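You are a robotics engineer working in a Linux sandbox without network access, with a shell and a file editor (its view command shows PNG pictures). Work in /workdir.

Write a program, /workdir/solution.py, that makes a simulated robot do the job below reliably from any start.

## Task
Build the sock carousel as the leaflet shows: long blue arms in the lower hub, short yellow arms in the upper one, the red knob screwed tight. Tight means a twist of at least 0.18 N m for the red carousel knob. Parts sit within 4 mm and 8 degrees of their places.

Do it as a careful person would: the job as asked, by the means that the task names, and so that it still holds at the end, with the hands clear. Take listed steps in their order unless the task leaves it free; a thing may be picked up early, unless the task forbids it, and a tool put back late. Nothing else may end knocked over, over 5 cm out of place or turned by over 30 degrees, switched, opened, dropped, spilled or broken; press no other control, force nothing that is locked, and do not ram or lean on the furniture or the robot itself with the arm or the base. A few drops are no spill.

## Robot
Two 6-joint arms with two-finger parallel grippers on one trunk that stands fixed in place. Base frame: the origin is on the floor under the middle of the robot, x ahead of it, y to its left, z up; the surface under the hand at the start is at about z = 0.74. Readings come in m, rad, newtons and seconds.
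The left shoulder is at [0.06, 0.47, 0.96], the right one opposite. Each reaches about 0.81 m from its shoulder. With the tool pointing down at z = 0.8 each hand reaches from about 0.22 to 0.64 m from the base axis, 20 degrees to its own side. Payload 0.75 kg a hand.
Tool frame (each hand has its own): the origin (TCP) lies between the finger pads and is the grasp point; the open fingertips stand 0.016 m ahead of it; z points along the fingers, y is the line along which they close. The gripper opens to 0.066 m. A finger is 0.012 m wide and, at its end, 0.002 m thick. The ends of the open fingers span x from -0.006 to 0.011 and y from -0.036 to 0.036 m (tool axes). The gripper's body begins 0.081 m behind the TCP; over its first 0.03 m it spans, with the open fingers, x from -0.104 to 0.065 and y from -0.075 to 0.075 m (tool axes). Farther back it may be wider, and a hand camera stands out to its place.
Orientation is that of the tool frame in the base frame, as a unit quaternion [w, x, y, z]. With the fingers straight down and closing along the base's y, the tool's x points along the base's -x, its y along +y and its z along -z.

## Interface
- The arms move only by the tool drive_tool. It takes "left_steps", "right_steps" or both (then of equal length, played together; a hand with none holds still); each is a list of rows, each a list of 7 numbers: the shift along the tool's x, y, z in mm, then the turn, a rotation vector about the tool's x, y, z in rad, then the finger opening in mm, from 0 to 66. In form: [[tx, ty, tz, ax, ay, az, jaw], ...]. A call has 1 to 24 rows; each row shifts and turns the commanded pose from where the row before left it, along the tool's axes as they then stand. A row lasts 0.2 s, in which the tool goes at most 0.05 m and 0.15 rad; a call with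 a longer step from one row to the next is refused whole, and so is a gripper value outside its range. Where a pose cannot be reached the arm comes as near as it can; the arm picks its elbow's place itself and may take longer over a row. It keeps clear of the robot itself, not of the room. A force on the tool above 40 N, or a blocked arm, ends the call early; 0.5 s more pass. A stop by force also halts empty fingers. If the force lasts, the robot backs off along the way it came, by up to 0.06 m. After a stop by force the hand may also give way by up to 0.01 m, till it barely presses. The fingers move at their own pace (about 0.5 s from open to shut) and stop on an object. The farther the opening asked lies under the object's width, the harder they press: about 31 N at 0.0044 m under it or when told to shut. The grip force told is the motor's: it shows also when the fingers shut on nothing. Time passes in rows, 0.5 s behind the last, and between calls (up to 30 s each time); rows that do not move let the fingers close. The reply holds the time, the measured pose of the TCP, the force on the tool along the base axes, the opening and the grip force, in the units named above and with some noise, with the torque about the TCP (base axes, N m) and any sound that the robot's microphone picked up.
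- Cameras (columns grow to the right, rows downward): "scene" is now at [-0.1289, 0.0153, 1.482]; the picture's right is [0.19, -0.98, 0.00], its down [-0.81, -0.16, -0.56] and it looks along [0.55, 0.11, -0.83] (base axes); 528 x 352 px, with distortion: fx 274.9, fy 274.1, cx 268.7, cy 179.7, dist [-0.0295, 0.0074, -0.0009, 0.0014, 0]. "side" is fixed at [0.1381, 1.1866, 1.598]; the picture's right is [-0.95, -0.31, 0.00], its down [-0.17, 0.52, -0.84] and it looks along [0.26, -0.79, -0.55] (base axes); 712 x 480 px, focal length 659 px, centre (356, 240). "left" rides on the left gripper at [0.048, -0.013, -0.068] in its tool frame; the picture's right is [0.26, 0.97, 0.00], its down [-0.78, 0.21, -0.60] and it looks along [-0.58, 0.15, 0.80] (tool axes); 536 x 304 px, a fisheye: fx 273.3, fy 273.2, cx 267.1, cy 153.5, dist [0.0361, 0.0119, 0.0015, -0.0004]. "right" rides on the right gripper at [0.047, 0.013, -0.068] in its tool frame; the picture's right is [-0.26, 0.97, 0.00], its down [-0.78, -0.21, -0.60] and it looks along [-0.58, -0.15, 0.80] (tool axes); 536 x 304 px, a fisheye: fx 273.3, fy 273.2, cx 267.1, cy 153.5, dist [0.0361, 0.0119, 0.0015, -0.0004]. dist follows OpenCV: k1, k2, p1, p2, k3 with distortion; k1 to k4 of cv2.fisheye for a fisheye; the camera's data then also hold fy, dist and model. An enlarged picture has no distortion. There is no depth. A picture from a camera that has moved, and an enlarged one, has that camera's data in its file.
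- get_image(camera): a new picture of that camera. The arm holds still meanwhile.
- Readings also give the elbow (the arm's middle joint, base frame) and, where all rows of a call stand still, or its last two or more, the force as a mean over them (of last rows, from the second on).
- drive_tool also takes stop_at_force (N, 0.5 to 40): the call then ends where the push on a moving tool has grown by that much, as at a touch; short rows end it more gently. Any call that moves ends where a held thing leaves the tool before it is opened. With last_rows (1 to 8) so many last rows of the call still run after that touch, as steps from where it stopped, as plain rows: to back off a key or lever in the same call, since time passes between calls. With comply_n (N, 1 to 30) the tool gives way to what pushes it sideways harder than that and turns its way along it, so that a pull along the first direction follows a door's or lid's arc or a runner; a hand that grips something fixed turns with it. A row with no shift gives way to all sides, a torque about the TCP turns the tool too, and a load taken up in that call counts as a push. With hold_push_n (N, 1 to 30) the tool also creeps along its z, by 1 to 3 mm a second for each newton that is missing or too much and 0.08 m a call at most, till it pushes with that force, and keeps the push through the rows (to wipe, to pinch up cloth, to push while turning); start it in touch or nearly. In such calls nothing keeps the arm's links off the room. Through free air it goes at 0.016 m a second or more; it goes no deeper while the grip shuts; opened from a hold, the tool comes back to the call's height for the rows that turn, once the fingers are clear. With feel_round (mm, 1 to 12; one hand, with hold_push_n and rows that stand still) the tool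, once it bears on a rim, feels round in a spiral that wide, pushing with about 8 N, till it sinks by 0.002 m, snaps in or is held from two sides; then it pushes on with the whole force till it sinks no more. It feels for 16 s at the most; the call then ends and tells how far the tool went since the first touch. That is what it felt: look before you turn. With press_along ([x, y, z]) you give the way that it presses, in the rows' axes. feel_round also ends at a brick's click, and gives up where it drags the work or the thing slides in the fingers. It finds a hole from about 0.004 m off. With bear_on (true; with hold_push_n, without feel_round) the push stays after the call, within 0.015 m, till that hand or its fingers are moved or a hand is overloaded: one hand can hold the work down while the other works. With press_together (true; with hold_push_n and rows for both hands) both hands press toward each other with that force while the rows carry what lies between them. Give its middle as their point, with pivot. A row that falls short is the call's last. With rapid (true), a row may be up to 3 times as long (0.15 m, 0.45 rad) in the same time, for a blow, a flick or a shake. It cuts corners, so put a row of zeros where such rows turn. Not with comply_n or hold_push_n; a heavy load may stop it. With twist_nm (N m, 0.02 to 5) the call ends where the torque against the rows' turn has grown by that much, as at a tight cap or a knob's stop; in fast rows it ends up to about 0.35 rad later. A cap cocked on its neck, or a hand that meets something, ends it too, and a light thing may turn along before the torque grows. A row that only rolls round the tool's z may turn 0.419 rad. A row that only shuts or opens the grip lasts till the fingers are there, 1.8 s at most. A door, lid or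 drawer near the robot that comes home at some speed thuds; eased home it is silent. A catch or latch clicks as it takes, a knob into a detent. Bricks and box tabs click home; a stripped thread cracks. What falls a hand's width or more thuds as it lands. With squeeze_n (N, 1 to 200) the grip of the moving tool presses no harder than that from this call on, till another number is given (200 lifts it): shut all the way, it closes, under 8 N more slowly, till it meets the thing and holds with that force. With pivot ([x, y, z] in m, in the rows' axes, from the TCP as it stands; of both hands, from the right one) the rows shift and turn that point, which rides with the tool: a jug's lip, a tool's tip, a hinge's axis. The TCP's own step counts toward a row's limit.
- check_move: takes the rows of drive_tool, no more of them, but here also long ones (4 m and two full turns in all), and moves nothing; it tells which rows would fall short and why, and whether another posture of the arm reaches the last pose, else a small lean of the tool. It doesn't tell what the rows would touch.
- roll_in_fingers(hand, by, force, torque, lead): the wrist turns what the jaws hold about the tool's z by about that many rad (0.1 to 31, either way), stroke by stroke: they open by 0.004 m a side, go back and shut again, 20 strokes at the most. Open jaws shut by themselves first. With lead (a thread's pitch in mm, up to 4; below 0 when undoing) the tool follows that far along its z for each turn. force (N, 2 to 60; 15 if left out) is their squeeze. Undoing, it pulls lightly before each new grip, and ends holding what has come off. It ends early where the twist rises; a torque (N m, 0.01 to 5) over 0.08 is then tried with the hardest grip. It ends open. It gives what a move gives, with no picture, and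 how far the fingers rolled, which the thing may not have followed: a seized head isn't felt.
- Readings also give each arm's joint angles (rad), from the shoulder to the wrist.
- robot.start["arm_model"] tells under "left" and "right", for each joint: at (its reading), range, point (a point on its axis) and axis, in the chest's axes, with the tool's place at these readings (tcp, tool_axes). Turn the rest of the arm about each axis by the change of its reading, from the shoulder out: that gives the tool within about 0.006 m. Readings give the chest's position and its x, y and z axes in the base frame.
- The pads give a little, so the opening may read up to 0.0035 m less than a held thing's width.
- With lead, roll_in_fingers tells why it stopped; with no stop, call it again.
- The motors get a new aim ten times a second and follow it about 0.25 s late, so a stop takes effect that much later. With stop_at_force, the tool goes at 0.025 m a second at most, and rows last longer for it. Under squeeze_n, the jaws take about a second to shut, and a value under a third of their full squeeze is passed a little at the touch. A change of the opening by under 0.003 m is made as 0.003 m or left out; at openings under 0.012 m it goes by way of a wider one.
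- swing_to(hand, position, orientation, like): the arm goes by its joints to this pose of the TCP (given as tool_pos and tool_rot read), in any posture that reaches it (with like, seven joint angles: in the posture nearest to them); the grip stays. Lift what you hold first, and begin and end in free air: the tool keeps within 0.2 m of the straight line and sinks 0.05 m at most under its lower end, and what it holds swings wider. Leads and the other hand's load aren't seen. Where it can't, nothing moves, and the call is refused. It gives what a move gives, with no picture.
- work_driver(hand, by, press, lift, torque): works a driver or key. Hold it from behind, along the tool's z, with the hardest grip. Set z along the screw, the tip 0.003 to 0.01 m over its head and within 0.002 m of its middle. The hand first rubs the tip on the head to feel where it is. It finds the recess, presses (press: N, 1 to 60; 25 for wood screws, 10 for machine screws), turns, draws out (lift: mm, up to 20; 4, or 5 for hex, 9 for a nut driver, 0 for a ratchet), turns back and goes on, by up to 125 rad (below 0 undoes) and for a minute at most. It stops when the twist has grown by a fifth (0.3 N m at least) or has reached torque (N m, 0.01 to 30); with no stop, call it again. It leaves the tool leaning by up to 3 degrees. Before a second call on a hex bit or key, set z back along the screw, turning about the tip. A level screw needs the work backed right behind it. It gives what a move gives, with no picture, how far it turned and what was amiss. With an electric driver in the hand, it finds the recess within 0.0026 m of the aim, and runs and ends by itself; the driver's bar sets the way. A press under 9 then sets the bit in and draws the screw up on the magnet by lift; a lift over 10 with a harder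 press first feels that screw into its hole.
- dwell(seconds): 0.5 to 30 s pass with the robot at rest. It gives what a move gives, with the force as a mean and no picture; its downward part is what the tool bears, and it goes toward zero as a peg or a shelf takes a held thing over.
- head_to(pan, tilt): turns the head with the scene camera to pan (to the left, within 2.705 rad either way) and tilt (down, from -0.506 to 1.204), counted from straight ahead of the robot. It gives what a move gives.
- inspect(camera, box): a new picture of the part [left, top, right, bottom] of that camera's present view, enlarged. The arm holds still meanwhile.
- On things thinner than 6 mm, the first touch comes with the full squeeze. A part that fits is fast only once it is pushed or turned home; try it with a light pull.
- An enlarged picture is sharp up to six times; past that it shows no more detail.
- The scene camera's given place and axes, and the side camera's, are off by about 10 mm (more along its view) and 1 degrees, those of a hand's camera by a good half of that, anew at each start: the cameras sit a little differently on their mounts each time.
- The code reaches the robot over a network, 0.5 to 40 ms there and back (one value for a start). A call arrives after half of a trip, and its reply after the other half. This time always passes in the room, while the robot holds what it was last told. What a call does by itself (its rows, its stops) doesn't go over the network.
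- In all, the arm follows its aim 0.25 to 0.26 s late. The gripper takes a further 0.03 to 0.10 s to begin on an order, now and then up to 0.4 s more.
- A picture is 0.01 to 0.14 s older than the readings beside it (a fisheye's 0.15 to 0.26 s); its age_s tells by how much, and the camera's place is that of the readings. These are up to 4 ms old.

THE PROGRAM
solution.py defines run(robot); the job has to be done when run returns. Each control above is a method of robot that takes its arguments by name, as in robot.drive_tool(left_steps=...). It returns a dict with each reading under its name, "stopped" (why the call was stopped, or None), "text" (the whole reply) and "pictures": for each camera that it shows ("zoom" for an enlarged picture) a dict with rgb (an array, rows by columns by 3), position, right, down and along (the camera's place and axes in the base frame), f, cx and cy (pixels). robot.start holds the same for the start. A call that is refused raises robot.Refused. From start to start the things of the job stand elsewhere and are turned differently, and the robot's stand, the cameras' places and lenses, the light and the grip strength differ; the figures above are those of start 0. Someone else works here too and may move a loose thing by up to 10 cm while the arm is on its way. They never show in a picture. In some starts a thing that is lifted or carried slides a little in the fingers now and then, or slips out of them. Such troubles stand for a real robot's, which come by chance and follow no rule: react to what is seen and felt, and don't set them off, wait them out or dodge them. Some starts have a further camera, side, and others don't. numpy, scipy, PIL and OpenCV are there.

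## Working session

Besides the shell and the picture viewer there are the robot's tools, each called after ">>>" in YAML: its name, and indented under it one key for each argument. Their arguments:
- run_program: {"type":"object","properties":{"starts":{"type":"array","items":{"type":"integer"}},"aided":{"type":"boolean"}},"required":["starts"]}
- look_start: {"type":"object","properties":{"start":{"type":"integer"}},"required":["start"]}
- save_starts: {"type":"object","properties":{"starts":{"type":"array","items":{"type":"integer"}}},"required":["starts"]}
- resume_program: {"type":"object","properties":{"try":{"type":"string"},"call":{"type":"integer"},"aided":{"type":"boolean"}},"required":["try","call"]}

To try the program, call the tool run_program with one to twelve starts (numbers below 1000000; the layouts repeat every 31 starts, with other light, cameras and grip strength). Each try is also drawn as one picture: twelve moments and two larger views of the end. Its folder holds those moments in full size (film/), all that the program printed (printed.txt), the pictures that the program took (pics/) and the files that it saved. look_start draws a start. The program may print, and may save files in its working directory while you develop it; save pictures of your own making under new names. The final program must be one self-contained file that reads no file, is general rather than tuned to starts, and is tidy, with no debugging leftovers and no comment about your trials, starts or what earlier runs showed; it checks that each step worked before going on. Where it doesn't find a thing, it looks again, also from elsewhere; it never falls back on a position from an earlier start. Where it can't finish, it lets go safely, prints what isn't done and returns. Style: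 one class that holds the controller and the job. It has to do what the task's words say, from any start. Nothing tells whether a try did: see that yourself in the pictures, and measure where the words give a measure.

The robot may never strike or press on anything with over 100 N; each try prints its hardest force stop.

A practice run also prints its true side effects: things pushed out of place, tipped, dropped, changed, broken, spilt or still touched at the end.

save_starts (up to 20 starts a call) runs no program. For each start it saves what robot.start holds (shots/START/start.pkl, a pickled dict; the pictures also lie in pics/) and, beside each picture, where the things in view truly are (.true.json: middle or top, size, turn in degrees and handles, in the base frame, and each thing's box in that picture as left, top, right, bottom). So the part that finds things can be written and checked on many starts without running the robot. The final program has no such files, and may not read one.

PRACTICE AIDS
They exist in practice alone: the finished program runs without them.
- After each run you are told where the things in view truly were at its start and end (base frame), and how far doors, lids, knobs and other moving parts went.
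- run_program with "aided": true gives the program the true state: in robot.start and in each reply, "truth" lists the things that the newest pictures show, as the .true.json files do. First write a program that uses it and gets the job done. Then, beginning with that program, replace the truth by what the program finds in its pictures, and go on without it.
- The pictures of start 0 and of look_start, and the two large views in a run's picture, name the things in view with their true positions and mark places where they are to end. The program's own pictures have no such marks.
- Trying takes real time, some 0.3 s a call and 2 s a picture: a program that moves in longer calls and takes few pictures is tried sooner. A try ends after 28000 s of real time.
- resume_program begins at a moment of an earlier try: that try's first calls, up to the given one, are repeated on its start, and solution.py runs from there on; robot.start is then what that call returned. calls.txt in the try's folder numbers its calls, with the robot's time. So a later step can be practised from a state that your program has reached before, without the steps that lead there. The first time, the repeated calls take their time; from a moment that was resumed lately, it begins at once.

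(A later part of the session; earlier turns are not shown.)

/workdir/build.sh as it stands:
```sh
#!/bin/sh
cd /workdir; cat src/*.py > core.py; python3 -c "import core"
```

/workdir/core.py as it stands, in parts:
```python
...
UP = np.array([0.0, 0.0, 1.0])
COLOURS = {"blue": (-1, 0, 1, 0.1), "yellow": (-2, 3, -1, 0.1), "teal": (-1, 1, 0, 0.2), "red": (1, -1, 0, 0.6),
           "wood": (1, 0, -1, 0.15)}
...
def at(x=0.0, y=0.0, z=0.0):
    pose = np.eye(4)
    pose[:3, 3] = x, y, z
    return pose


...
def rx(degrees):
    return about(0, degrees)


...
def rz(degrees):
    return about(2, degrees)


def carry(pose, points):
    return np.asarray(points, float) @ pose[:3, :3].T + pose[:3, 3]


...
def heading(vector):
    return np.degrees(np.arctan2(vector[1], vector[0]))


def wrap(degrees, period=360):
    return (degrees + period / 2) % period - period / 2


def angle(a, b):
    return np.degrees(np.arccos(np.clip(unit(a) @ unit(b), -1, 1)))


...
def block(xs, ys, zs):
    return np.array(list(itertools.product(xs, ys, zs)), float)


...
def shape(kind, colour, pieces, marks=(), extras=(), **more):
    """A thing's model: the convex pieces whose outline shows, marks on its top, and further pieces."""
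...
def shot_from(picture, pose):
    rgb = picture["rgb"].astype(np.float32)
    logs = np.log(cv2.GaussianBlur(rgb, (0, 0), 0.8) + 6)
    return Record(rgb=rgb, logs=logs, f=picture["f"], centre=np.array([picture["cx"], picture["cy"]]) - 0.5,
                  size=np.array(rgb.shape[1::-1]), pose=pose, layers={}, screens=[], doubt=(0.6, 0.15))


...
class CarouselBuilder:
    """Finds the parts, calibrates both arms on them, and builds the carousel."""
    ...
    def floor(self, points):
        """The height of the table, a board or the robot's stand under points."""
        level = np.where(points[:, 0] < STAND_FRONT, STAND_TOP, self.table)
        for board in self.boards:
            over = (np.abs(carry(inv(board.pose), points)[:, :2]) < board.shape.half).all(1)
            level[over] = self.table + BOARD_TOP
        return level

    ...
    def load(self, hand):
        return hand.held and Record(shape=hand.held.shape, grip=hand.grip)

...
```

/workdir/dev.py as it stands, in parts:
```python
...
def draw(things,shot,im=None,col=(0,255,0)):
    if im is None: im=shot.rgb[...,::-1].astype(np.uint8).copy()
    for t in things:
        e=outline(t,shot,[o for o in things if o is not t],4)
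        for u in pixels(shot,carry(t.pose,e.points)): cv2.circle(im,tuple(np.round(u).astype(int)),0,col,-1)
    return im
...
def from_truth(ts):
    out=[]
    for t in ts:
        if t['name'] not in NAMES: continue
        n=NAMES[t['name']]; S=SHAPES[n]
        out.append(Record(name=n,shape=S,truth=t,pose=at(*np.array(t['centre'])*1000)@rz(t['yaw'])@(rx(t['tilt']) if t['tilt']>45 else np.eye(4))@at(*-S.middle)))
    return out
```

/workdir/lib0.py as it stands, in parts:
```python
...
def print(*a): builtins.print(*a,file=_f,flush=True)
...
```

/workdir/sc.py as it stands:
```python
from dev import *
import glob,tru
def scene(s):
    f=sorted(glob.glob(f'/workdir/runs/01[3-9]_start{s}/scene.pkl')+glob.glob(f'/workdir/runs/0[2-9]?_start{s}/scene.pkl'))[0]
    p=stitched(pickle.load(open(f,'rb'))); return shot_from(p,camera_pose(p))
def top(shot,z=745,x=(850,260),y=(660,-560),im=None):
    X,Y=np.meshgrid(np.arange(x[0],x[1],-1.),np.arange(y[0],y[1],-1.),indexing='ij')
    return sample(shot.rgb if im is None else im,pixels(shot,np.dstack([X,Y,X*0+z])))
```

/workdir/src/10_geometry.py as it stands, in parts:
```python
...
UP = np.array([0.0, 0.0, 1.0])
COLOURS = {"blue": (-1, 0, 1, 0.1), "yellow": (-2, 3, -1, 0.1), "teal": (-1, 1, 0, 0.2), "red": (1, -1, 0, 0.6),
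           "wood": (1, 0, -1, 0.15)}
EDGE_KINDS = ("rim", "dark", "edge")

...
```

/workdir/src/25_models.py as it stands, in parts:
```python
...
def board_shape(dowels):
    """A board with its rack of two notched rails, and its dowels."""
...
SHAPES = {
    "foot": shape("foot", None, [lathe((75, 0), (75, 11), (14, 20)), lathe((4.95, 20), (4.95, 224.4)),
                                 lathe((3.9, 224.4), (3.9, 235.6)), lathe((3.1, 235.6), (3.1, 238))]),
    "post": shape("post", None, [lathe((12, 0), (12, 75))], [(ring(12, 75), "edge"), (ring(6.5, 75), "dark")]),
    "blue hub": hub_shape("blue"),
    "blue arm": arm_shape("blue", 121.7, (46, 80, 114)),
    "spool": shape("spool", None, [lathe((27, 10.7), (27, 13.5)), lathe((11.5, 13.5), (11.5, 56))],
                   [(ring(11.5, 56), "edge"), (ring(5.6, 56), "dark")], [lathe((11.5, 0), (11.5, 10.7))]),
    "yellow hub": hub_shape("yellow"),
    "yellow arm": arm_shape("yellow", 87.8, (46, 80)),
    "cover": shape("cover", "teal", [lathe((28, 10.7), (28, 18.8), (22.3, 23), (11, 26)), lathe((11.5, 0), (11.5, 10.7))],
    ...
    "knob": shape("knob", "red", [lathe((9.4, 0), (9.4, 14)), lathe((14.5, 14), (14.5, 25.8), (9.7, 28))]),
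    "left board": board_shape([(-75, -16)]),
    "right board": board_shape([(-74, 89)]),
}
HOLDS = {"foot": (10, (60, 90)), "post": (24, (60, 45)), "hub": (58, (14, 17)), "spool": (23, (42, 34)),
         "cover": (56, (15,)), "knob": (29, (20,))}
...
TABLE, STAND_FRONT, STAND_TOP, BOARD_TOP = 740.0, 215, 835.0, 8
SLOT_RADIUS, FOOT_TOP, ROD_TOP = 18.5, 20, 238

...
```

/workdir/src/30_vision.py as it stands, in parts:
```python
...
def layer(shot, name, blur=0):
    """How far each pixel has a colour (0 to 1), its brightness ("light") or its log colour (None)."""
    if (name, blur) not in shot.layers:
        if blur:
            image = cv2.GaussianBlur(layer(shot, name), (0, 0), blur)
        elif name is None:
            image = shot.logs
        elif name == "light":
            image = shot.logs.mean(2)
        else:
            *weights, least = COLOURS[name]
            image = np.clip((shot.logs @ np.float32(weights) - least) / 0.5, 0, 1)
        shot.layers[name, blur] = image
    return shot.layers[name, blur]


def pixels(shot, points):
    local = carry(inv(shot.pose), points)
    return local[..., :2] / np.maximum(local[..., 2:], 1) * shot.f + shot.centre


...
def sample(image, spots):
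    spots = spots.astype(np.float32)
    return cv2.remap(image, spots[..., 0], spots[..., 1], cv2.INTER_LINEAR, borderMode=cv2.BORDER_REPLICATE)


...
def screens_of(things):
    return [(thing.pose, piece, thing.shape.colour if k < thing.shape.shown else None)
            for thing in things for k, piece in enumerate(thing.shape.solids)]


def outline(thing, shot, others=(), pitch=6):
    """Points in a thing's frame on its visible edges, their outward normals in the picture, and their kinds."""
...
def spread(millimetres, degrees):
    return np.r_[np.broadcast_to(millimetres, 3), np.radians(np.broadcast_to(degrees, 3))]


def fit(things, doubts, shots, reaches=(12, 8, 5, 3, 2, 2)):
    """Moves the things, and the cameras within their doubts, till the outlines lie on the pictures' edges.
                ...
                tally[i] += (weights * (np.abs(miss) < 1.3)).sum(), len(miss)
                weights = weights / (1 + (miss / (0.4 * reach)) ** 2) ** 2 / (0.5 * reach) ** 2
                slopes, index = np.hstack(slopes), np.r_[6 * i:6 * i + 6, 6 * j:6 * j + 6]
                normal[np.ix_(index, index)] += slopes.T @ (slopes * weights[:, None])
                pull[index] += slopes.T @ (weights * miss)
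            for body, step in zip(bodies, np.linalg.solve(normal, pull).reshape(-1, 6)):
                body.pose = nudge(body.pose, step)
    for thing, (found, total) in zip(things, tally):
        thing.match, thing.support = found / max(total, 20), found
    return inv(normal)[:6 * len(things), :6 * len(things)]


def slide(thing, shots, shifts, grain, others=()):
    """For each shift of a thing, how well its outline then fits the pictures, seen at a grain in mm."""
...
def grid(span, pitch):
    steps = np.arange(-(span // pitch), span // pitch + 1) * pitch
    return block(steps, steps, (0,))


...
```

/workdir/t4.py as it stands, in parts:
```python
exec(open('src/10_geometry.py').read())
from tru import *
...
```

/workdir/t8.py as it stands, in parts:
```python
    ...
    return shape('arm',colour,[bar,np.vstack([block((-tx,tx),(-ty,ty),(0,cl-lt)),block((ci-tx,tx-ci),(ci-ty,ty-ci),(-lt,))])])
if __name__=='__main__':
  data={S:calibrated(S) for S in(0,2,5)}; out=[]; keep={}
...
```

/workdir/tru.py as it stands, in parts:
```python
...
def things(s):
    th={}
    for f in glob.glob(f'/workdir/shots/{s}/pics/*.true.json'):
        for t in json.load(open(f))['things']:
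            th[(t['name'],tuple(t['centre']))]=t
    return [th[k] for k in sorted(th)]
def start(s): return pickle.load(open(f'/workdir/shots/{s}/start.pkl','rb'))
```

View /workdir/v/a.png

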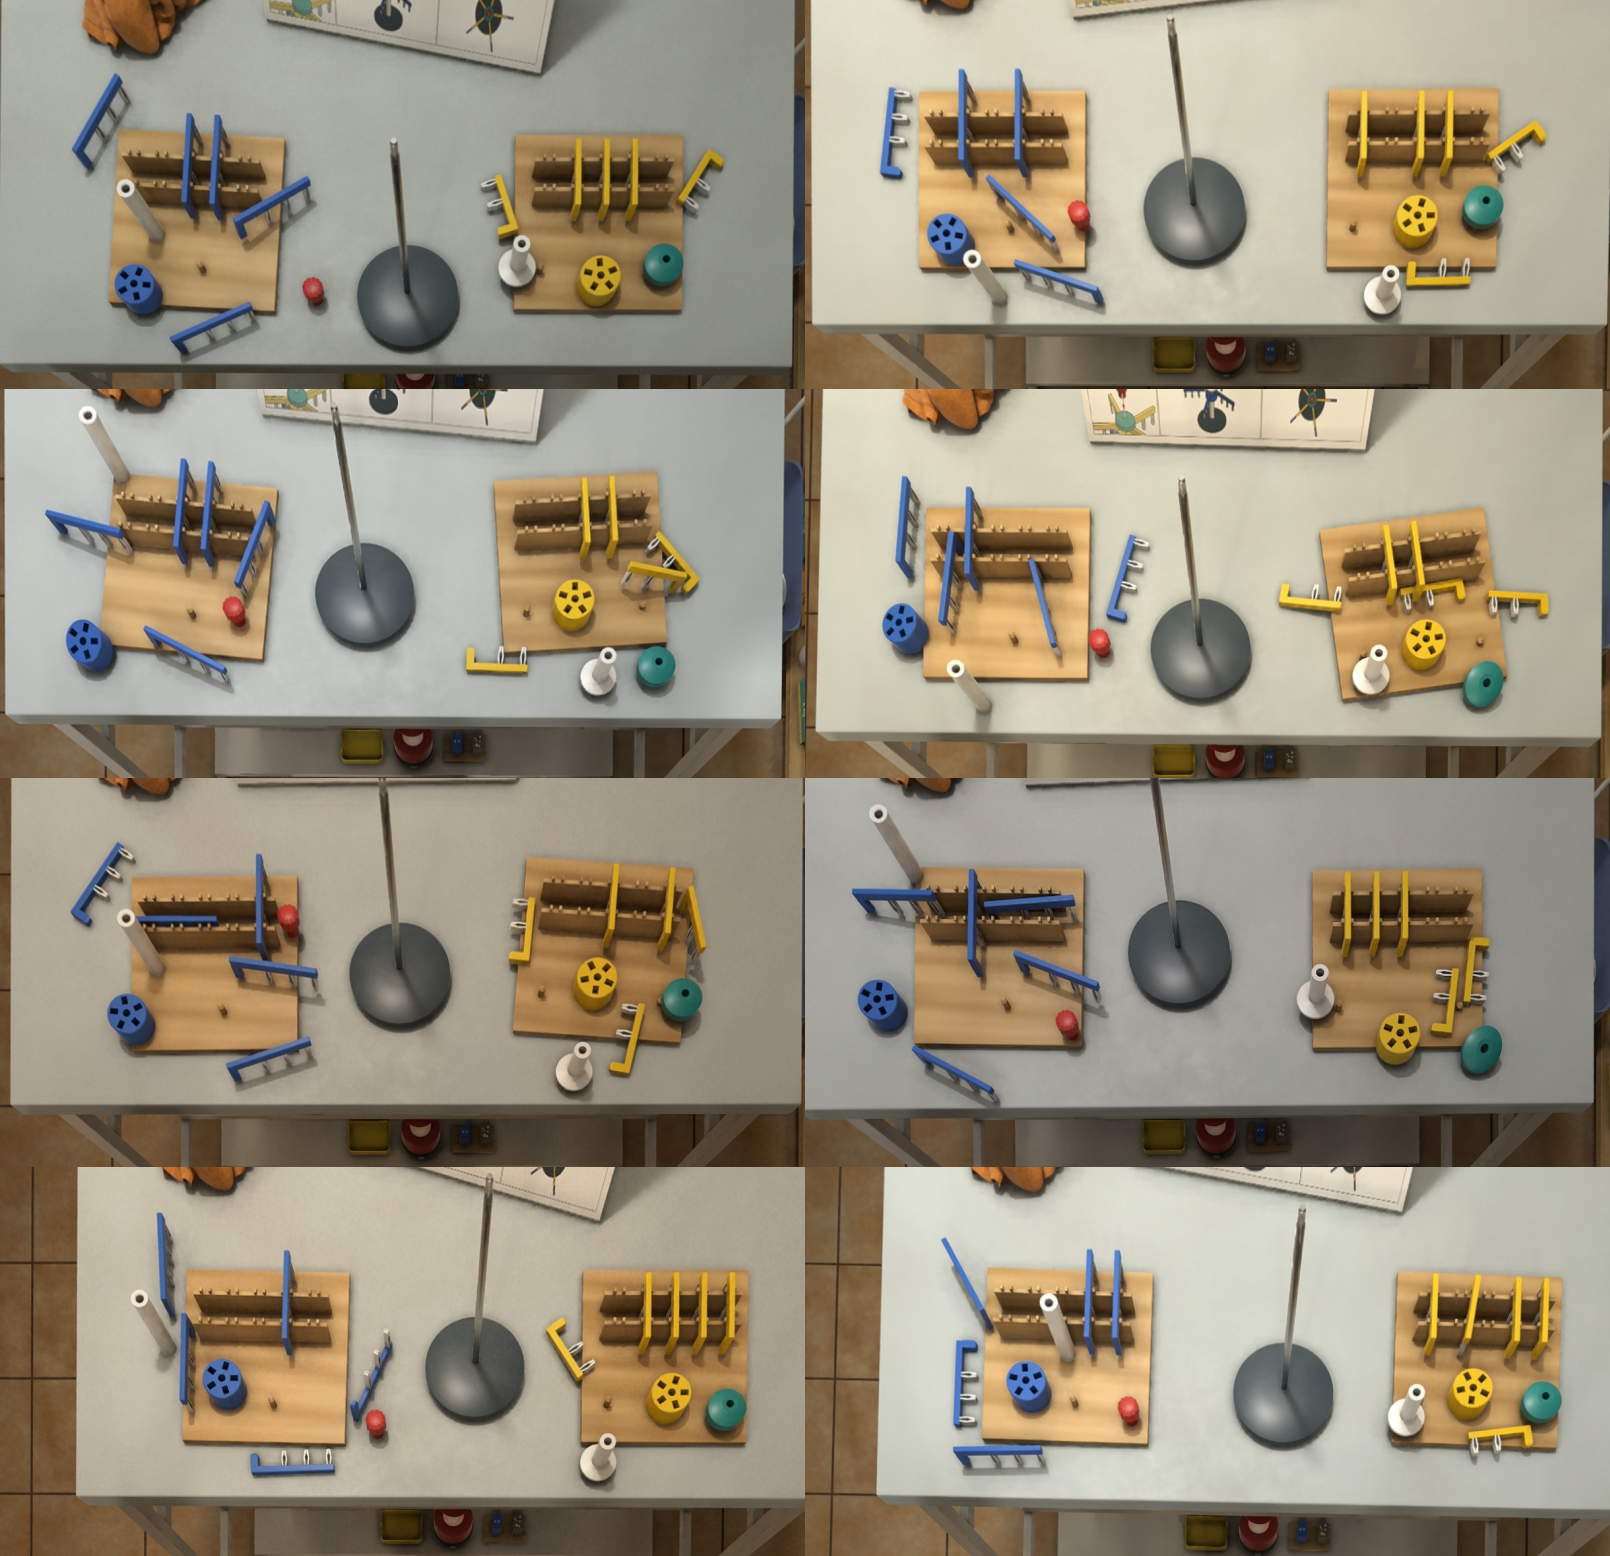

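```bash
cd /workdir; python3 - <<'E'
import re
p='src/25_models.py'; s=open(p).read()
s=s.replace('board_shape([(-74, 89)])','board_shape([(-75, 89), (-75, -89)])')
open(p,'w').write(s)
p='src/30_vision.py'; s=open(p).read()
s=s.replace('''            image = shot.logs.mean(2)
''','''            image = shot.logs.mean(2)
        elif name == "white":
            image = shot.logs.min(2)
''')
s=s.replace('its brightness ("light") or its log colour (None)','its "light" or "white" share, or its log colour (None)')
s=s.replace('thing.match, thing.support = found / max(total, 20), found','thing.match, thing.score = found / max(total, 20), 2 * found - total')
open(p,'w').write(s)
E
cat > src/35_search.py <<'E'


# ---------------------------------------------------------------------------- searching

PLAN = np.dstack([*np.mgrid[250:820:2.0, -620:700:2.0], np.zeros((285, 660))])


def unexplained(shot, things):
    """1 where a picture shows neither the robot nor one of the things."""
    mask = np.float32(shot.rgb.max(2) > 0)
    for pose, piece, _ in shot.screens + screens_of(things):
        if carry(inv(shot.pose) @ pose, piece.corners)[:, 2].min() > 10:
            hull = cv2.convexHull(np.clip(pixels(shot, carry(pose, piece.corners)), -5000, 5000).round().astype(np.int32))
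            cv2.fillConvexPoly(mask, hull, 0)
    return cv2.erode(mask, np.ones((5, 5)), borderValue=0)


def plan_view(shots, masks, name, z):
    """The mean of the pictures' layers as they would look from straight above if all lay at one height."""
    total, count = 0, 0
    for shot, mask in zip(shots, masks):
        spots = pixels(shot, PLAN + z * UP)
        seen = sample(mask, spots)
        total, count = total + seen * sample(layer(shot, name, 1), spots), count + seen
    blank = 0 if name in COLOURS else np.median(total[count > 0.5] / count[count > 0.5])
    return np.where(count > 0.5, total / np.maximum(count, 0.5), blank).astype(np.float32)


def stencil(length, width, rounding, rim, turn):
    """A filter for a rounded rectangle against the rim round it."""
    steps = np.arange(-(np.hypot(length, width) // 4 + rim), np.hypot(length, width) // 4 + rim + 1) * 2
    local = np.abs(carry(rz(-turn), block(steps, steps, (0,)))[:, :2]) - (length / 2, width / 2) + rounding
    outside = norm(np.maximum(local, 0), axis=1) + np.minimum(local.max(1), 0) - rounding
    body, ring_round = np.clip(0.5 - outside / 2, 0, 1), np.clip(rim / 2 + 0.5 - np.abs(outside - 1 - rim / 2), 0, 1)
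    return np.float32(body / body.sum() - ring_round / ring_round.sum()).reshape(len(steps), -1)


def blobs(shots, masks, sign, region, count):
    """The poses in a region at which the pictures show a sign most clearly."""
    best, poses = np.full(PLAN.shape[:2], -np.inf), np.zeros((*PLAN.shape[:2], 2))
    filters = [sign.polarity * stencil(*sign.outline, turn) for turn in sign.turns]
    for z in sign.heights:
        view = plan_view(shots, masks, sign.layer, TABLE + z)
        for turn, kernel in zip(sign.turns, filters):
            response = cv2.filter2D(view, -1, kernel)
            poses[response > best] = TABLE + z, turn
            best = np.maximum(best, response)
    best[~region], found = -np.inf, []
    for _ in range(count):
        index = np.unravel_index(best.argmax(), best.shape)
        found.append(at(*PLAN[index][:2], poses[index][0]) @ rz(poses[index][1]))
        best[(np.abs(carry(inv(found[-1]), PLAN)[..., :2]) < np.array(sign.outline[:2]) / 2 + 10).all(-1)] = -np.inf
    return found


def signs(model):
    """What gives a thing away from above, with the poses that it may then have."""
    def sign(name, outline, heights, anchor, rests=(np.eye(4),), turns=(0,), polarity=1, count=2):
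        return Record(layer=name, outline=outline, heights=heights, turns=turns, polarity=polarity, count=count,
                      poses=[rest @ at(*-np.array(anchor)) for rest in rests])

    if model.kind == "board":
        return [sign("wood", (260, 250, 0, 16), [8], 8 * UP, turns=range(-15, 16, 3), count=1)]
    if model.kind == "foot":
        return [sign("light", (150, 150, 75, 20), [10], 10 * UP, polarity=-1)]
    if model.kind == "arm":
        rests = [rz(turn) @ rx(roll) for turn in (0, 180) for roll in (0, 90, -90, 180)]
        return [sign(model.colour, (model.end + 5, 10, 0, 8), [8, 20, 32, 41], (model.end / 2 - 2.6, 0, 4.7), rests,
                     range(0, 180, 4), count=3)]
    if model.colour:
        width = HOLDS[model.kind][0]
        rests = [rz(turn) for turn in (range(0, 72, 9) if model.kind == "hub" else (0,))]
        return [sign(model.colour, (width, width, width / 2, 10), [20], 16 * UP, rests)]
    return [sign("white", (10, 10, 5, 5), model.height + np.array([0, 8]), model.height * UP, polarity=-1, count=3)]
E
cat > src/60_finding.py <<'E'

    # ------------------------------------------------------------------------ finding

    def seat_on_floor(self, thing, eye):
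        """Slides a thing along the line of sight till it rests on the table, a board or a rack."""
        for _ in range(2):
            points = carry(thing.pose, thing.shape.points)
            drop = (points[:, 2] - self.floor(points)).min()
            if thing.shape.kind == "arm" and thing.pose[2, 2] > 0.9 and any(self.on_rack(thing, board) for board in self.boards):
                drop = thing.pose[2, 3] - TABLE - RAIL_TOP
            ray = points.mean(0) - eye
            thing.pose = at(*-ray * drop / ray[2]) @ thing.pose

    def on_rack(self, arm, board):
        x, y, _ = carry(inv(board.pose) @ arm.pose, [(0, 0, 0), (arm.shape.end, 0, 0)]).T
        return x.min() < 21 and x.max() > 63 and abs(y.mean()) < 100

    def search(self, name, shots, region):
        """The pose in which a thing that is not yet known fits the pictures best."""
        model, known = SHAPES[name], screens_of(self.things + self.boards)
        masks, trials = [unexplained(shot, self.things) for shot in shots], []
        views = [Record(**{**vars(shot), "screens": shot.screens + known}) for shot in shots]
        shifts = np.vstack([grid(9, 3) + (0, 0, z) for z in ((-4, 0, 4) if len(shots) > 1 else (0,))])
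        for sign in signs(model):
            for blob, pose in itertools.product(blobs(shots, masks, sign, region, sign.count), sign.poses):
                trial = Record(name=name, shape=model, pose=blob @ pose)
                if len(shots) == 1 and model.kind != "board":
                    self.seat_on_floor(trial, shots[0].pose[:3, 3])
                scores = slide(trial, views, shifts, 2.5)
                trial.pose, trial.score = at(*shifts[scores.argmax()]) @ trial.pose, scores.max()
                trials.append(trial)
        trials = sorted(trials, key=lambda trial: -trial.score)[:5]
        for trial in trials:
            doubt = spread((8, 8, 0.5), (0.2, 0.2, 3)) if model.kind in ("board", "foot") else spread(5, 7)
            fit([trial], [doubt], [Record(**vars(view)) for view in views], (10, 7, 5, 3, 2))
        return max(trials, key=lambda trial: trial.score)
E
sed -i 's/^SLOT_RADIUS, FOOT_TOP, ROD_TOP = 18.5, 20, 238/SLOT_RADIUS, FOOT_TOP, ROD_TOP, RAIL_TOP = 18.5, 20, 238, 35/' src/25_models.py
./build.sh; cat > t10.py <<'E'
from sc import *
ORDER=['foot','blue hub','yellow hub','cover','knob','post','spool']+['blue arm']*5+['yellow arm']*5
def report(b,s,rough=True):
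    T=from_truth(tru.things(s%31)); out=[]
    d=np.mean([np.array(next(u for u in T if u.name==t.name).truth['centre'])*1000-carry(t.pose,t.shape.middle) for t in b.things if t.name in('foot','blue hub','yellow hub')],0)*rough
    for t in b.things:
        c=carry(t.pose,t.shape.middle)+d; U=[u for u in T if u.name==t.name]
        if not U: out.append('%s m%.2f'%(t.name,t.match)); continue
        u=min(U,key=lambda u:norm(np.array(u.truth['centre'])*1000-c)); e=norm(np.array(u.truth['centre'])*1000-c)
        dy=wrap(heading(t.pose[:3,0])-u.truth['yaw']) if t.shape.kind=='arm' else 0; dt=angle(t.pose[:3,2],UP)-u.truth['tilt']
        if e>(14 if rough else 4) or abs(dy)>8 or abs(dt)>(20 if rough else 5) or t.match<.6: out.append('%s e%.0f dy%.0f dt%.0f m%.2f'%(t.name,e,dy,dt,t.match))
    return '; '.join(out)
if __name__=='__main__':
  for s in map(int,sys.argv[1:]):
    class R: start=tru.start(s)
    b=CarouselBuilder(R); sh=scene(s); t0=time.time(); everywhere=(np.abs(PLAN[...,1]-50)<560)&(PLAN[...,0]>290)&(PLAN[...,0]<770)
    for n,side in(('left board',1),('right board',-1)): b.boards.append(b.search(n,[sh],(PLAN[...,1]*side>100)&(PLAN[...,1]*side<480)&(PLAN[...,0]<650)))
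    for n in ORDER: b.things.append(b.search(n,[sh],everywhere))
    print(s,'%.0fs'%(time.time()-t0),[round(x.match,2) for x in b.boards],report(b,s))
    cv2.imwrite(f'v/d{s}.png',draw(b.things+b.boards,sh))
E
python3 t10.py 0 1 2 3 4 5 & python3 t10.py 6 7 8 9 10 11; wait
```

```text
0 18s [np.float64(0.83), np.float64(0.85)] knob m0.82
1 16s [np.float64(0.78), np.float64(0.5)] foot e38 dy0 dt0 m0.68; blue hub e38 dy0 dt1 m0.84; yellow hub e76 dy0 dt9 m0.40; cover e900 dy0 dt3 m0.24; knob m0.85; post e574 dy0 dt3 m0.50; spool e85 dy0 dt3 m0.58; blue arm e37 dy-1 dt2 m1.00; blue arm e38 dy-0 dt4 m0.72; blue arm e34 dy-0 dt18 m0.98; blue arm e38 dy-180 dt9 m0.76; blue arm e37 dy-1 dt1 m0.96; yellow arm e30 dy0 dt-13 m0.96; yellow arm e27 dy0 dt2 m0.88; yellow arm e16 dy1 dt2 m0.88; yellow arm e24 dy-1 dt2 m0.97; yellow arm e25 dy1 dt2 m0.85
2 16s [np.float64(0.58), np.float64(0.5)] knob m0.67
3 16s [np.float64(0.77), np.float64(0.79)] foot e49 dy0 dt0 m0.78; blue hub e50 dy0 dt-1 m1.00; yellow hub e99 dy0 dt7 m0.33; cover e906 dy0 dt2 m0.12; knob m0.75; post e662 dy0 dt3 m0.55; spool e140 dy0 dt3 m0.35; blue arm e48 dy-0 dt1 m0.95; blue arm e28 dy165 dt3 m0.97; blue arm e30 dy0 dt4 m0.89; blue arm e51 dy1 dt5 m0.88; blue arm e41 dy5 dt-5 m0.80; yellow arm e50 dy1 dt69 m0.94; yellow arm e52 dy-1 dt2 m0.93; yellow arm e33 dy-1 dt1 m0.89; yellow arm e55 dy-4 dt-4 m0.81; yellow arm e57 dy74 dt1 m0.81
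4 17s [np.float64(0.89), np.float64(0.84)] knob m0.91; yellow arm e32 dy0 dt90 m0.45
5 17s [np.float64(0.78), np.float64(0.87)] foot e39 dy0 dt0 m0.88; blue hub e41 dy0 dt-3 m1.00; yellow hub e80 dy0 dt3 m0.34; cover e631 dy0 dt1 m0.26; knob m0.70; post e700 dy0 dt1 m0.52; spool e97 dy0 dt1 m0.68; blue arm e42 dy-0 dt2 m0.93; blue arm e41 dy-0 dt6 m0.82; blue arm e41 dy-1 dt5 m0.98; blue arm e65 dy178 dt84 m0.75; blue arm e41 dy-6 dt-4 m0.93; yellow arm e41 dy-180 dt7 m0.97; yellow arm e33 dy-1 dt1 m0.93
6 17s [np.float64(0.71), np.float64(0.82)] foot e35 dy0 dt0 m0.80; blue hub e36 dy0 dt-3 m0.93; yellow hub e70 dy0 dt11 m0.36; cover e904 dy0 dt3 m0.22; knob m0.75; post e596 dy0 dt3 m0.53; spool e145 dy0 dt4 m0.73; blue arm e38 dy-1 dt3 m0.98; blue arm e24 dy178 dt12 m0.86; blue arm e29 dy-0 dt8 m0.72; blue arm e35 dy-0 dt8 m0.69; blue arm e19 dy-3 dt-77 m0.71; yellow arm e20 dy-1 dt2 m0.97; yellow arm e21 dy-1 dt1 m0.97; yellow arm e33 dy-1 dt2 m0.97; yellow arm e21 dy-1 dt2 m0.93; yellow arm e32 dy-0 dt-11 m0.87
7 16s [np.float64(0.74), np.float64(0.84)] foot e44 dy0 dt0 m0.78; blue hub e46 dy0 dt1 m0.92; yellow hub e90 dy0 dt9 m0.29; cover e905 dy0 dt2 m0.12; knob m0.90; post e589 dy0 dt1 m0.40; spool e122 dy0 dt5 m0.65; blue arm e45 dy2 dt2 m1.00; blue arm e45 dy-0 dt4 m0.96; blue arm e46 dy0 dt9 m0.73; blue arm e41 dy-0 dt2 m0.96; blue arm e33 dy178 dt2 m0.68; yellow arm e37 dy-0 dt0 m1.00; yellow arm e10 dy-165 dt3 m1.00; yellow arm e39 dy-0 dt0 m0.94; yellow arm e41 dy-0 dt2 m1.00; yellow arm e39 dy-2 dt-4 m0.83
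8 16s [np.float64(0.91), np.float64(0.61)] foot e43 dy0 dt0 m0.64; blue hub e48 dy0 dt1 m0.99; yellow hub e91 dy0 dt4 m0.33; cover e894 dy0 dt-23 m0.16; knob m0.86; post e716 dy0 dt1 m0.46; spool e119 dy0 dt3 m0.74; blue arm e47 dy1 dt3 m0.96; blue arm e45 dy0 dt1 m0.96; blue arm e49 dy1 dt3 m0.95; blue arm e47 dy-82 dt2 m0.90; blue arm e97 dy-174 dt84 m0.67; yellow arm e40 dy1 dt2 m1.00; yellow arm e35 dy1 dt-1 m1.00; yellow arm e19 dy1 dt3 m0.97; yellow arm e33 dy1 dt1 m0.97; yellow arm e14 dy1 dt2 m0.85
9 17s [np.float64(0.9), np.float64(0.91)] foot e33 dy0 dt0 m0.89; blue hub e39 dy0 dt2 m0.89; yellow hub e72 dy0 dt10 m0.40; cover e642 dy0 dt0 m0.14; knob m0.49; post e693 dy0 dt1 m0.52; spool e116 dy0 dt4 m0.57; blue arm e38 dy0 dt3 m0.97; blue arm e42 dy1 dt9 m0.94; blue arm e39 dy-0 dt16 m0.99; blue arm e36 dy1 dt6 m0.89; blue arm e36 dy-4 dt-1 m0.86; yellow arm e28 dy-1 dt1 m0.93; yellow arm e28 dy-0 dt2 m0.89; yellow arm e34 dy-0 dt-1 m1.00; yellow arm e33 dy-1 dt2 m0.92; yellow arm e29 dy-1 dt2 m0.92
10 17s [np.float64(0.74), np.float64(0.9)] foot e30 dy0 dt0 m0.86; blue hub e25 dy0 dt2 m0.86; yellow hub e55 dy0 dt3 m0.28; cover e908 dy0 dt0 m0.09; knob m0.86; post e728 dy0 dt3 m0.50; spool e721 dy0 dt3 m0.47; blue arm e28 dy0 dt-3 m0.95; blue arm e25 dy1 dt8 m0.89; blue arm e26 dy-180 dt11 m0.84; blue arm e19 dy-2 dt6 m0.77; blue arm e28 dy-0 dt-2 m1.00; yellow arm e28 dy-1 dt1 m0.94; yellow arm e15 dy-1 dt1 m0.97; yellow arm e14 dy-1 dt1 m0.91; yellow arm e15 dy-1 dt1 m0.97; yellow arm e29 dy-1 dt-13 m0.78
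11 17s [np.float64(0.95), np.float64(0.89)] foot e34 dy0 dt0 m0.85; blue hub e39 dy0 dt1 m0.91; yellow hub e72 dy0 dt4 m0.30; cover e888 dy0 dt5 m0.27; knob m0.65; post e556 dy0 dt5 m0.47; spool e34 dy0 dt0 m0.91; blue arm e39 dy-1 dt1 m1.00; blue arm e29 dy179 dt-3 m0.98; blue arm e34 dy-1 dt7 m0.92; blue arm e12 dy180 dt10 m0.90; blue arm e38 dy-1 dt-89 m0.71; yellow arm e32 dy-173 dt2 m0.94; yellow arm e31 dy-1 dt2 m0.93; yellow arm e35 dy-1 dt1 m1.00; yellow arm e23 dy172 dt2 m1.00
```

```bash
cd /workdir; python3 -c "
from sc import *
sh=scene(1); m=unexplained(sh,[])
a=cv2.resize(cv2.imread('v/d1.png'),None,fx=.5,fy=.5,interpolation=cv2.INTER_AREA)
v=plan_view([sh],[m],'yellow',760)[::-1,::-1]; w=plan_view([sh],[m],'teal',760)[::-1,::-1]
b=np.vstack([v,w]); b=cv2.resize(b,None,fx=a.shape[0]/b.shape[0],fy=a.shape[0]/b.shape[0])
cv2.imwrite('v/a.png',np.hstack([a,np.dstack([b*255]*3).astype(np.uint8)]))"
```

```text
(no output)
```

View /workdir/v/a.png

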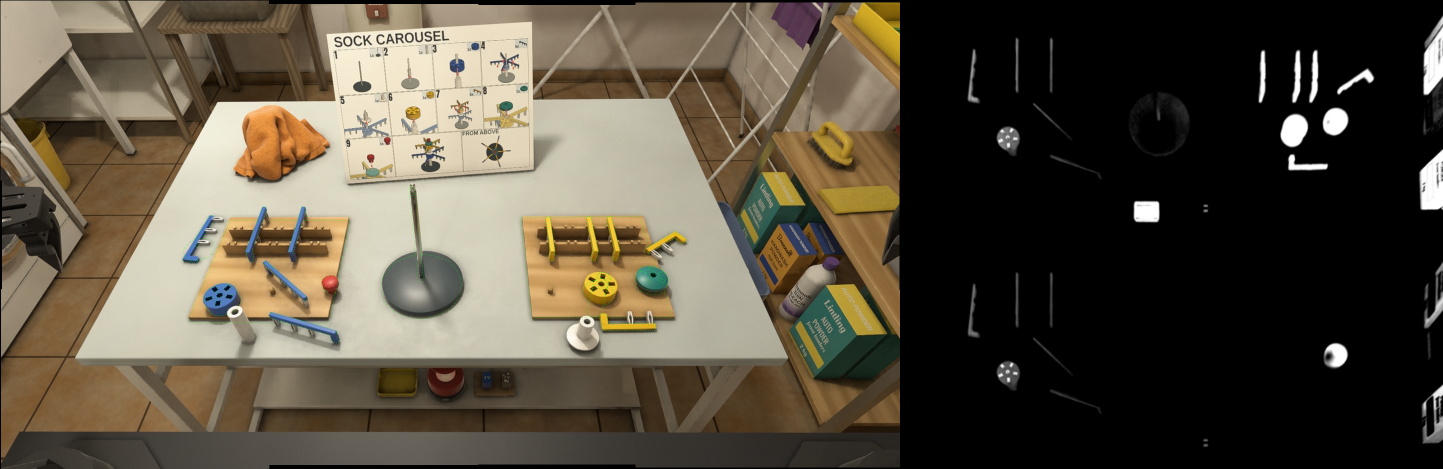

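```bash
cd /workdir; cat > t11.py <<'E'
from sc import *
R={}
def add(n,sh,uv,r):
    u,v=np.round(uv).astype(int)
    p=sh.logs[max(v-r,0):v+r+1,max(u-r,0):u+r+1].reshape(-1,3); R.setdefault(n,[]).append(np.c_[p[:,0]-p[:,1],p[:,1]-p[:,2],p.mean(1)])
for s in range(31):
    st=tru.start(s)
    for cam in('scene','left','right'):
        sh=shot_from(st['pictures'][cam],np.eye(4)); import json
        for t in json.load(open(glob.glob(f'/workdir/shots/{s}/pics/*{cam}.true.json')[0]))['things']:
            if t['name'] in('blue hub','yellow hub','teal hub cover'):
                l,tp,r,b=t['box']
                if r-l<14 or b-tp<14 or min(l,tp)<2: continue
                p=sh.logs[int(tp+(b-tp)*.25):int(b-(b-tp)*.25),int(l+(r-l)*.25):int(r-(r-l)*.25)].reshape(-1,3); m=np.median(np.c_[p[:,0]-p[:,1],p[:,1]-p[:,2],p.mean(1)],0)
                if np.abs(m[:2]).max()>.35: R.setdefault(t['name']+(' s' if cam=='scene' else ' h'),[]).append(m[None])
for s in range(12):
    sh=scene(s); m=unexplained(sh,[]); 
    for n,lay,o in(('knob','red',(29,29,14,10)),):
        P=blobs([sh],[m],signs(SHAPES['knob'])[0],(np.abs(PLAN[...,1]-50)<560)&(PLAN[...,0]>340)&(PLAN[...,0]<770),1)[0]; add('knob',sh,pixels(sh,P[:3,3]),9)
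    add('table',sh,pixels(sh,np.array([700,-330,740.])),9); add('table',sh,pixels(sh,np.array([400,150,740.])),3)
for k,v in sorted(R.items()):
    v=np.vstack(v); print(k,len(v),*np.percentile(v,[2,15,50,85,98],axis=0).T)
E
python3 t11.py
```

```text
Traceback (most recent call last):
  File "/workdir/t11.py", line 12, in <module>
    l,tp,r,b=t['box']
             ~^^^^^^^
KeyError: 'box'
```

```bash
cd /workdir; python3 -c "
import json;print(json.load(open('shots/0/pics/000_scene.true.json'))['things'][0])" 2>/dev/null || ls shots/0/pics; sed -i "s/l,tp,r,b=t\['box'\]/l,tp,r,b=next(v for k,v in t.items() if 'box' in k or 'pix' in k)/" t11.py; python3 t11.py
```

```text
{'name': 'carousel foot', 'centre': [0.397, 0.048, 0.859], 'size': [0.15, 0.15, 0.238], 'yaw': -35.0, 'tilt': 0, 'foot_top_z': [0.74, 0.978], 'box': [269, 121, 315, 193]}Traceback (most recent call last):
  File "/workdir/t11.py", line 12, in <module>
    l,tp,r,b=next(v for k,v in t.items() if 'box' in k or 'pix' in k)
             ~~~~^^^^^^^^^^^^^^^^^^^^^^^^^^^^^^^^^^^^^^^^^^^^^^^^^^^^
StopIteration
```

```bash
cd /workdir; sed -i "s/l,tp,r,b=next(v for k,v in t.items() if 'box' in k or 'pix' in k)/l,tp,r,b=t.get('box',(0,0,0,0))/" t11.py; python3 t11.py
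```

```text
blue hub h 20 [-0.48 -0.45 -0.36 -0.3  -0.25] [-0.54 -0.49 -0.46 -0.39 -0.36] [4.24 4.44 4.62 4.84 5.03]
blue hub s 24 [-0.47 -0.42 -0.35 -0.26 -0.2 ] [-0.53 -0.49 -0.44 -0.38 -0.36] [4.45 4.49 4.61 4.77 4.84]
knob 4332 [0.53 0.66 0.88 1.01 1.15] [0.02 0.06 0.11 0.17 0.41] [3.78 4.35 4.67 4.91 5.11]
table 4920 [-0.02  0.    0.07  0.25  0.3 ] [0.01 0.05 0.13 0.47 1.27] [4.37 4.84 5.04 5.25 5.34]
teal hub cover h 32 [-0.93 -0.85 -0.77 -0.59 -0.45] [0.02 0.05 0.09 0.11 0.14] [4.2  4.39 4.62 4.84 5.04]
teal hub cover s 17 [-0.79 -0.73 -0.69 -0.6  -0.59] [0.03 0.06 0.12 0.13 0.14] [4.38 4.42 4.57 4.64 4.77]
yellow hub h 42 [0.04 0.08 0.19 0.22 0.24] [0.62 0.77 1.1  1.37 1.58] [4.5  4.76 4.94 5.14 5.28]
yellow hub s 29 [0.16 0.19 0.21 0.26 0.27] [1.02 1.11 1.19 1.27 1.33] [4.58 4.67 4.77 4.87 4.92]
numpy/_core/fromnumeric.py:3860: RuntimeWarning: Mean of empty slice.
  return _methods._mean(a, axis=axis, dtype=dtype,
numpy/_core/_methods.py:136: RuntimeWarning: invalid value encountered in divide
  ret = um.true_divide(
```

```bash
cd /workdir; python3 - <<'E'
p='src/10_geometry.py'; s=open(p).read()
i=s.index('COLOURS = '); j=s.index('EDGE_KINDS')
s=s[:i]+'''# A colour is a wedge: rows of weights for log(R/G) and log(G/B), and an offset.
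COLOURS = {"blue": [(-1, -1, -0.1), (0, -2, 0)], "yellow": [(-2, 1, -0.1), (0, 1.5, -0.4)],
           "teal": [(-1, 0, -0.15), (0, 2, 0.4)], "red": [(1, -1, -0.15), (1.5, 0, -0.45)], "wood": [(1, 1, -0.25)]}
'''+s[j:]
open(p,'w').write(s)
p='src/30_vision.py'; s=open(p).read()
s=s.replace('''            *weights, least = COLOURS[name]
            image = np.clip((shot.logs @ np.float32(weights) - least) / 0.5, 0, 1)
''','''            sides = [shot.logs @ np.float32((a, b - a, -b)) + offset for a, b, offset in COLOURS[name]]
            image = np.clip(np.min(sides, 0) / 0.5, 0, 1)
''')
open(p,'w').write(s)
E
./build.sh; sed -i 's/\[round(x.match,2) for x in b.boards\]/np.array([x.match for x in b.boards])/' t10.py; export OMP_NUM_THREADS=1 OPENBLAS_NUM_THREADS=1;  python3 t10.py 0 1 2 3 4 5 & python3 t10.py 6 7 8 9 10 11; wait
```

```text
0 17s [0.81 0.86] knob m1.00
1 18s [0.83 0.45] knob m0.95; post e573 dy0 dt4 m0.80; spool e331 dy0 dt6 m0.51; blue arm e7 dy-180 dt9 m0.76
2 18s [0.38 0.48] knob m1.00
3 17s [0.71 0.73] knob m0.80; post e796 dy0 dt3 m0.48; spool e127 dy0 dt1 m0.48; blue arm e15 dy5 dt-5 m0.82; yellow arm e11 dy1 dt69 m0.94; yellow arm e226 dy2 dt-16 m0.39
4 16s [0.86 0.87] knob m0.95
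5 16s [0.77 0.87] knob m0.85; yellow arm e4 dy-180 dt7 m0.97
6 17s [0.58 0.79] knob m0.90; blue arm e2 dy178 dt12 m0.86
7 18s [0.73 0.84] knob m0.85; blue arm e44 dy180 dt90 m0.20
8 19s [0.87 0.7 ] knob m1.00; yellow arm e17 dy1 dt2 m0.97; yellow arm e17 dy1 dt3 m1.00; yellow arm e19 dy1 dt1 m0.97
9 17s [0.89 0.92] knob m0.55
10 17s [0.74 0.88] knob m0.95; blue arm e5 dy-180 dt11 m0.76
11 16s [0.95 0.83] knob m0.95; blue arm e9 dy179 dt-3 m0.98; blue arm e3 dy178 dt10 m0.88
```

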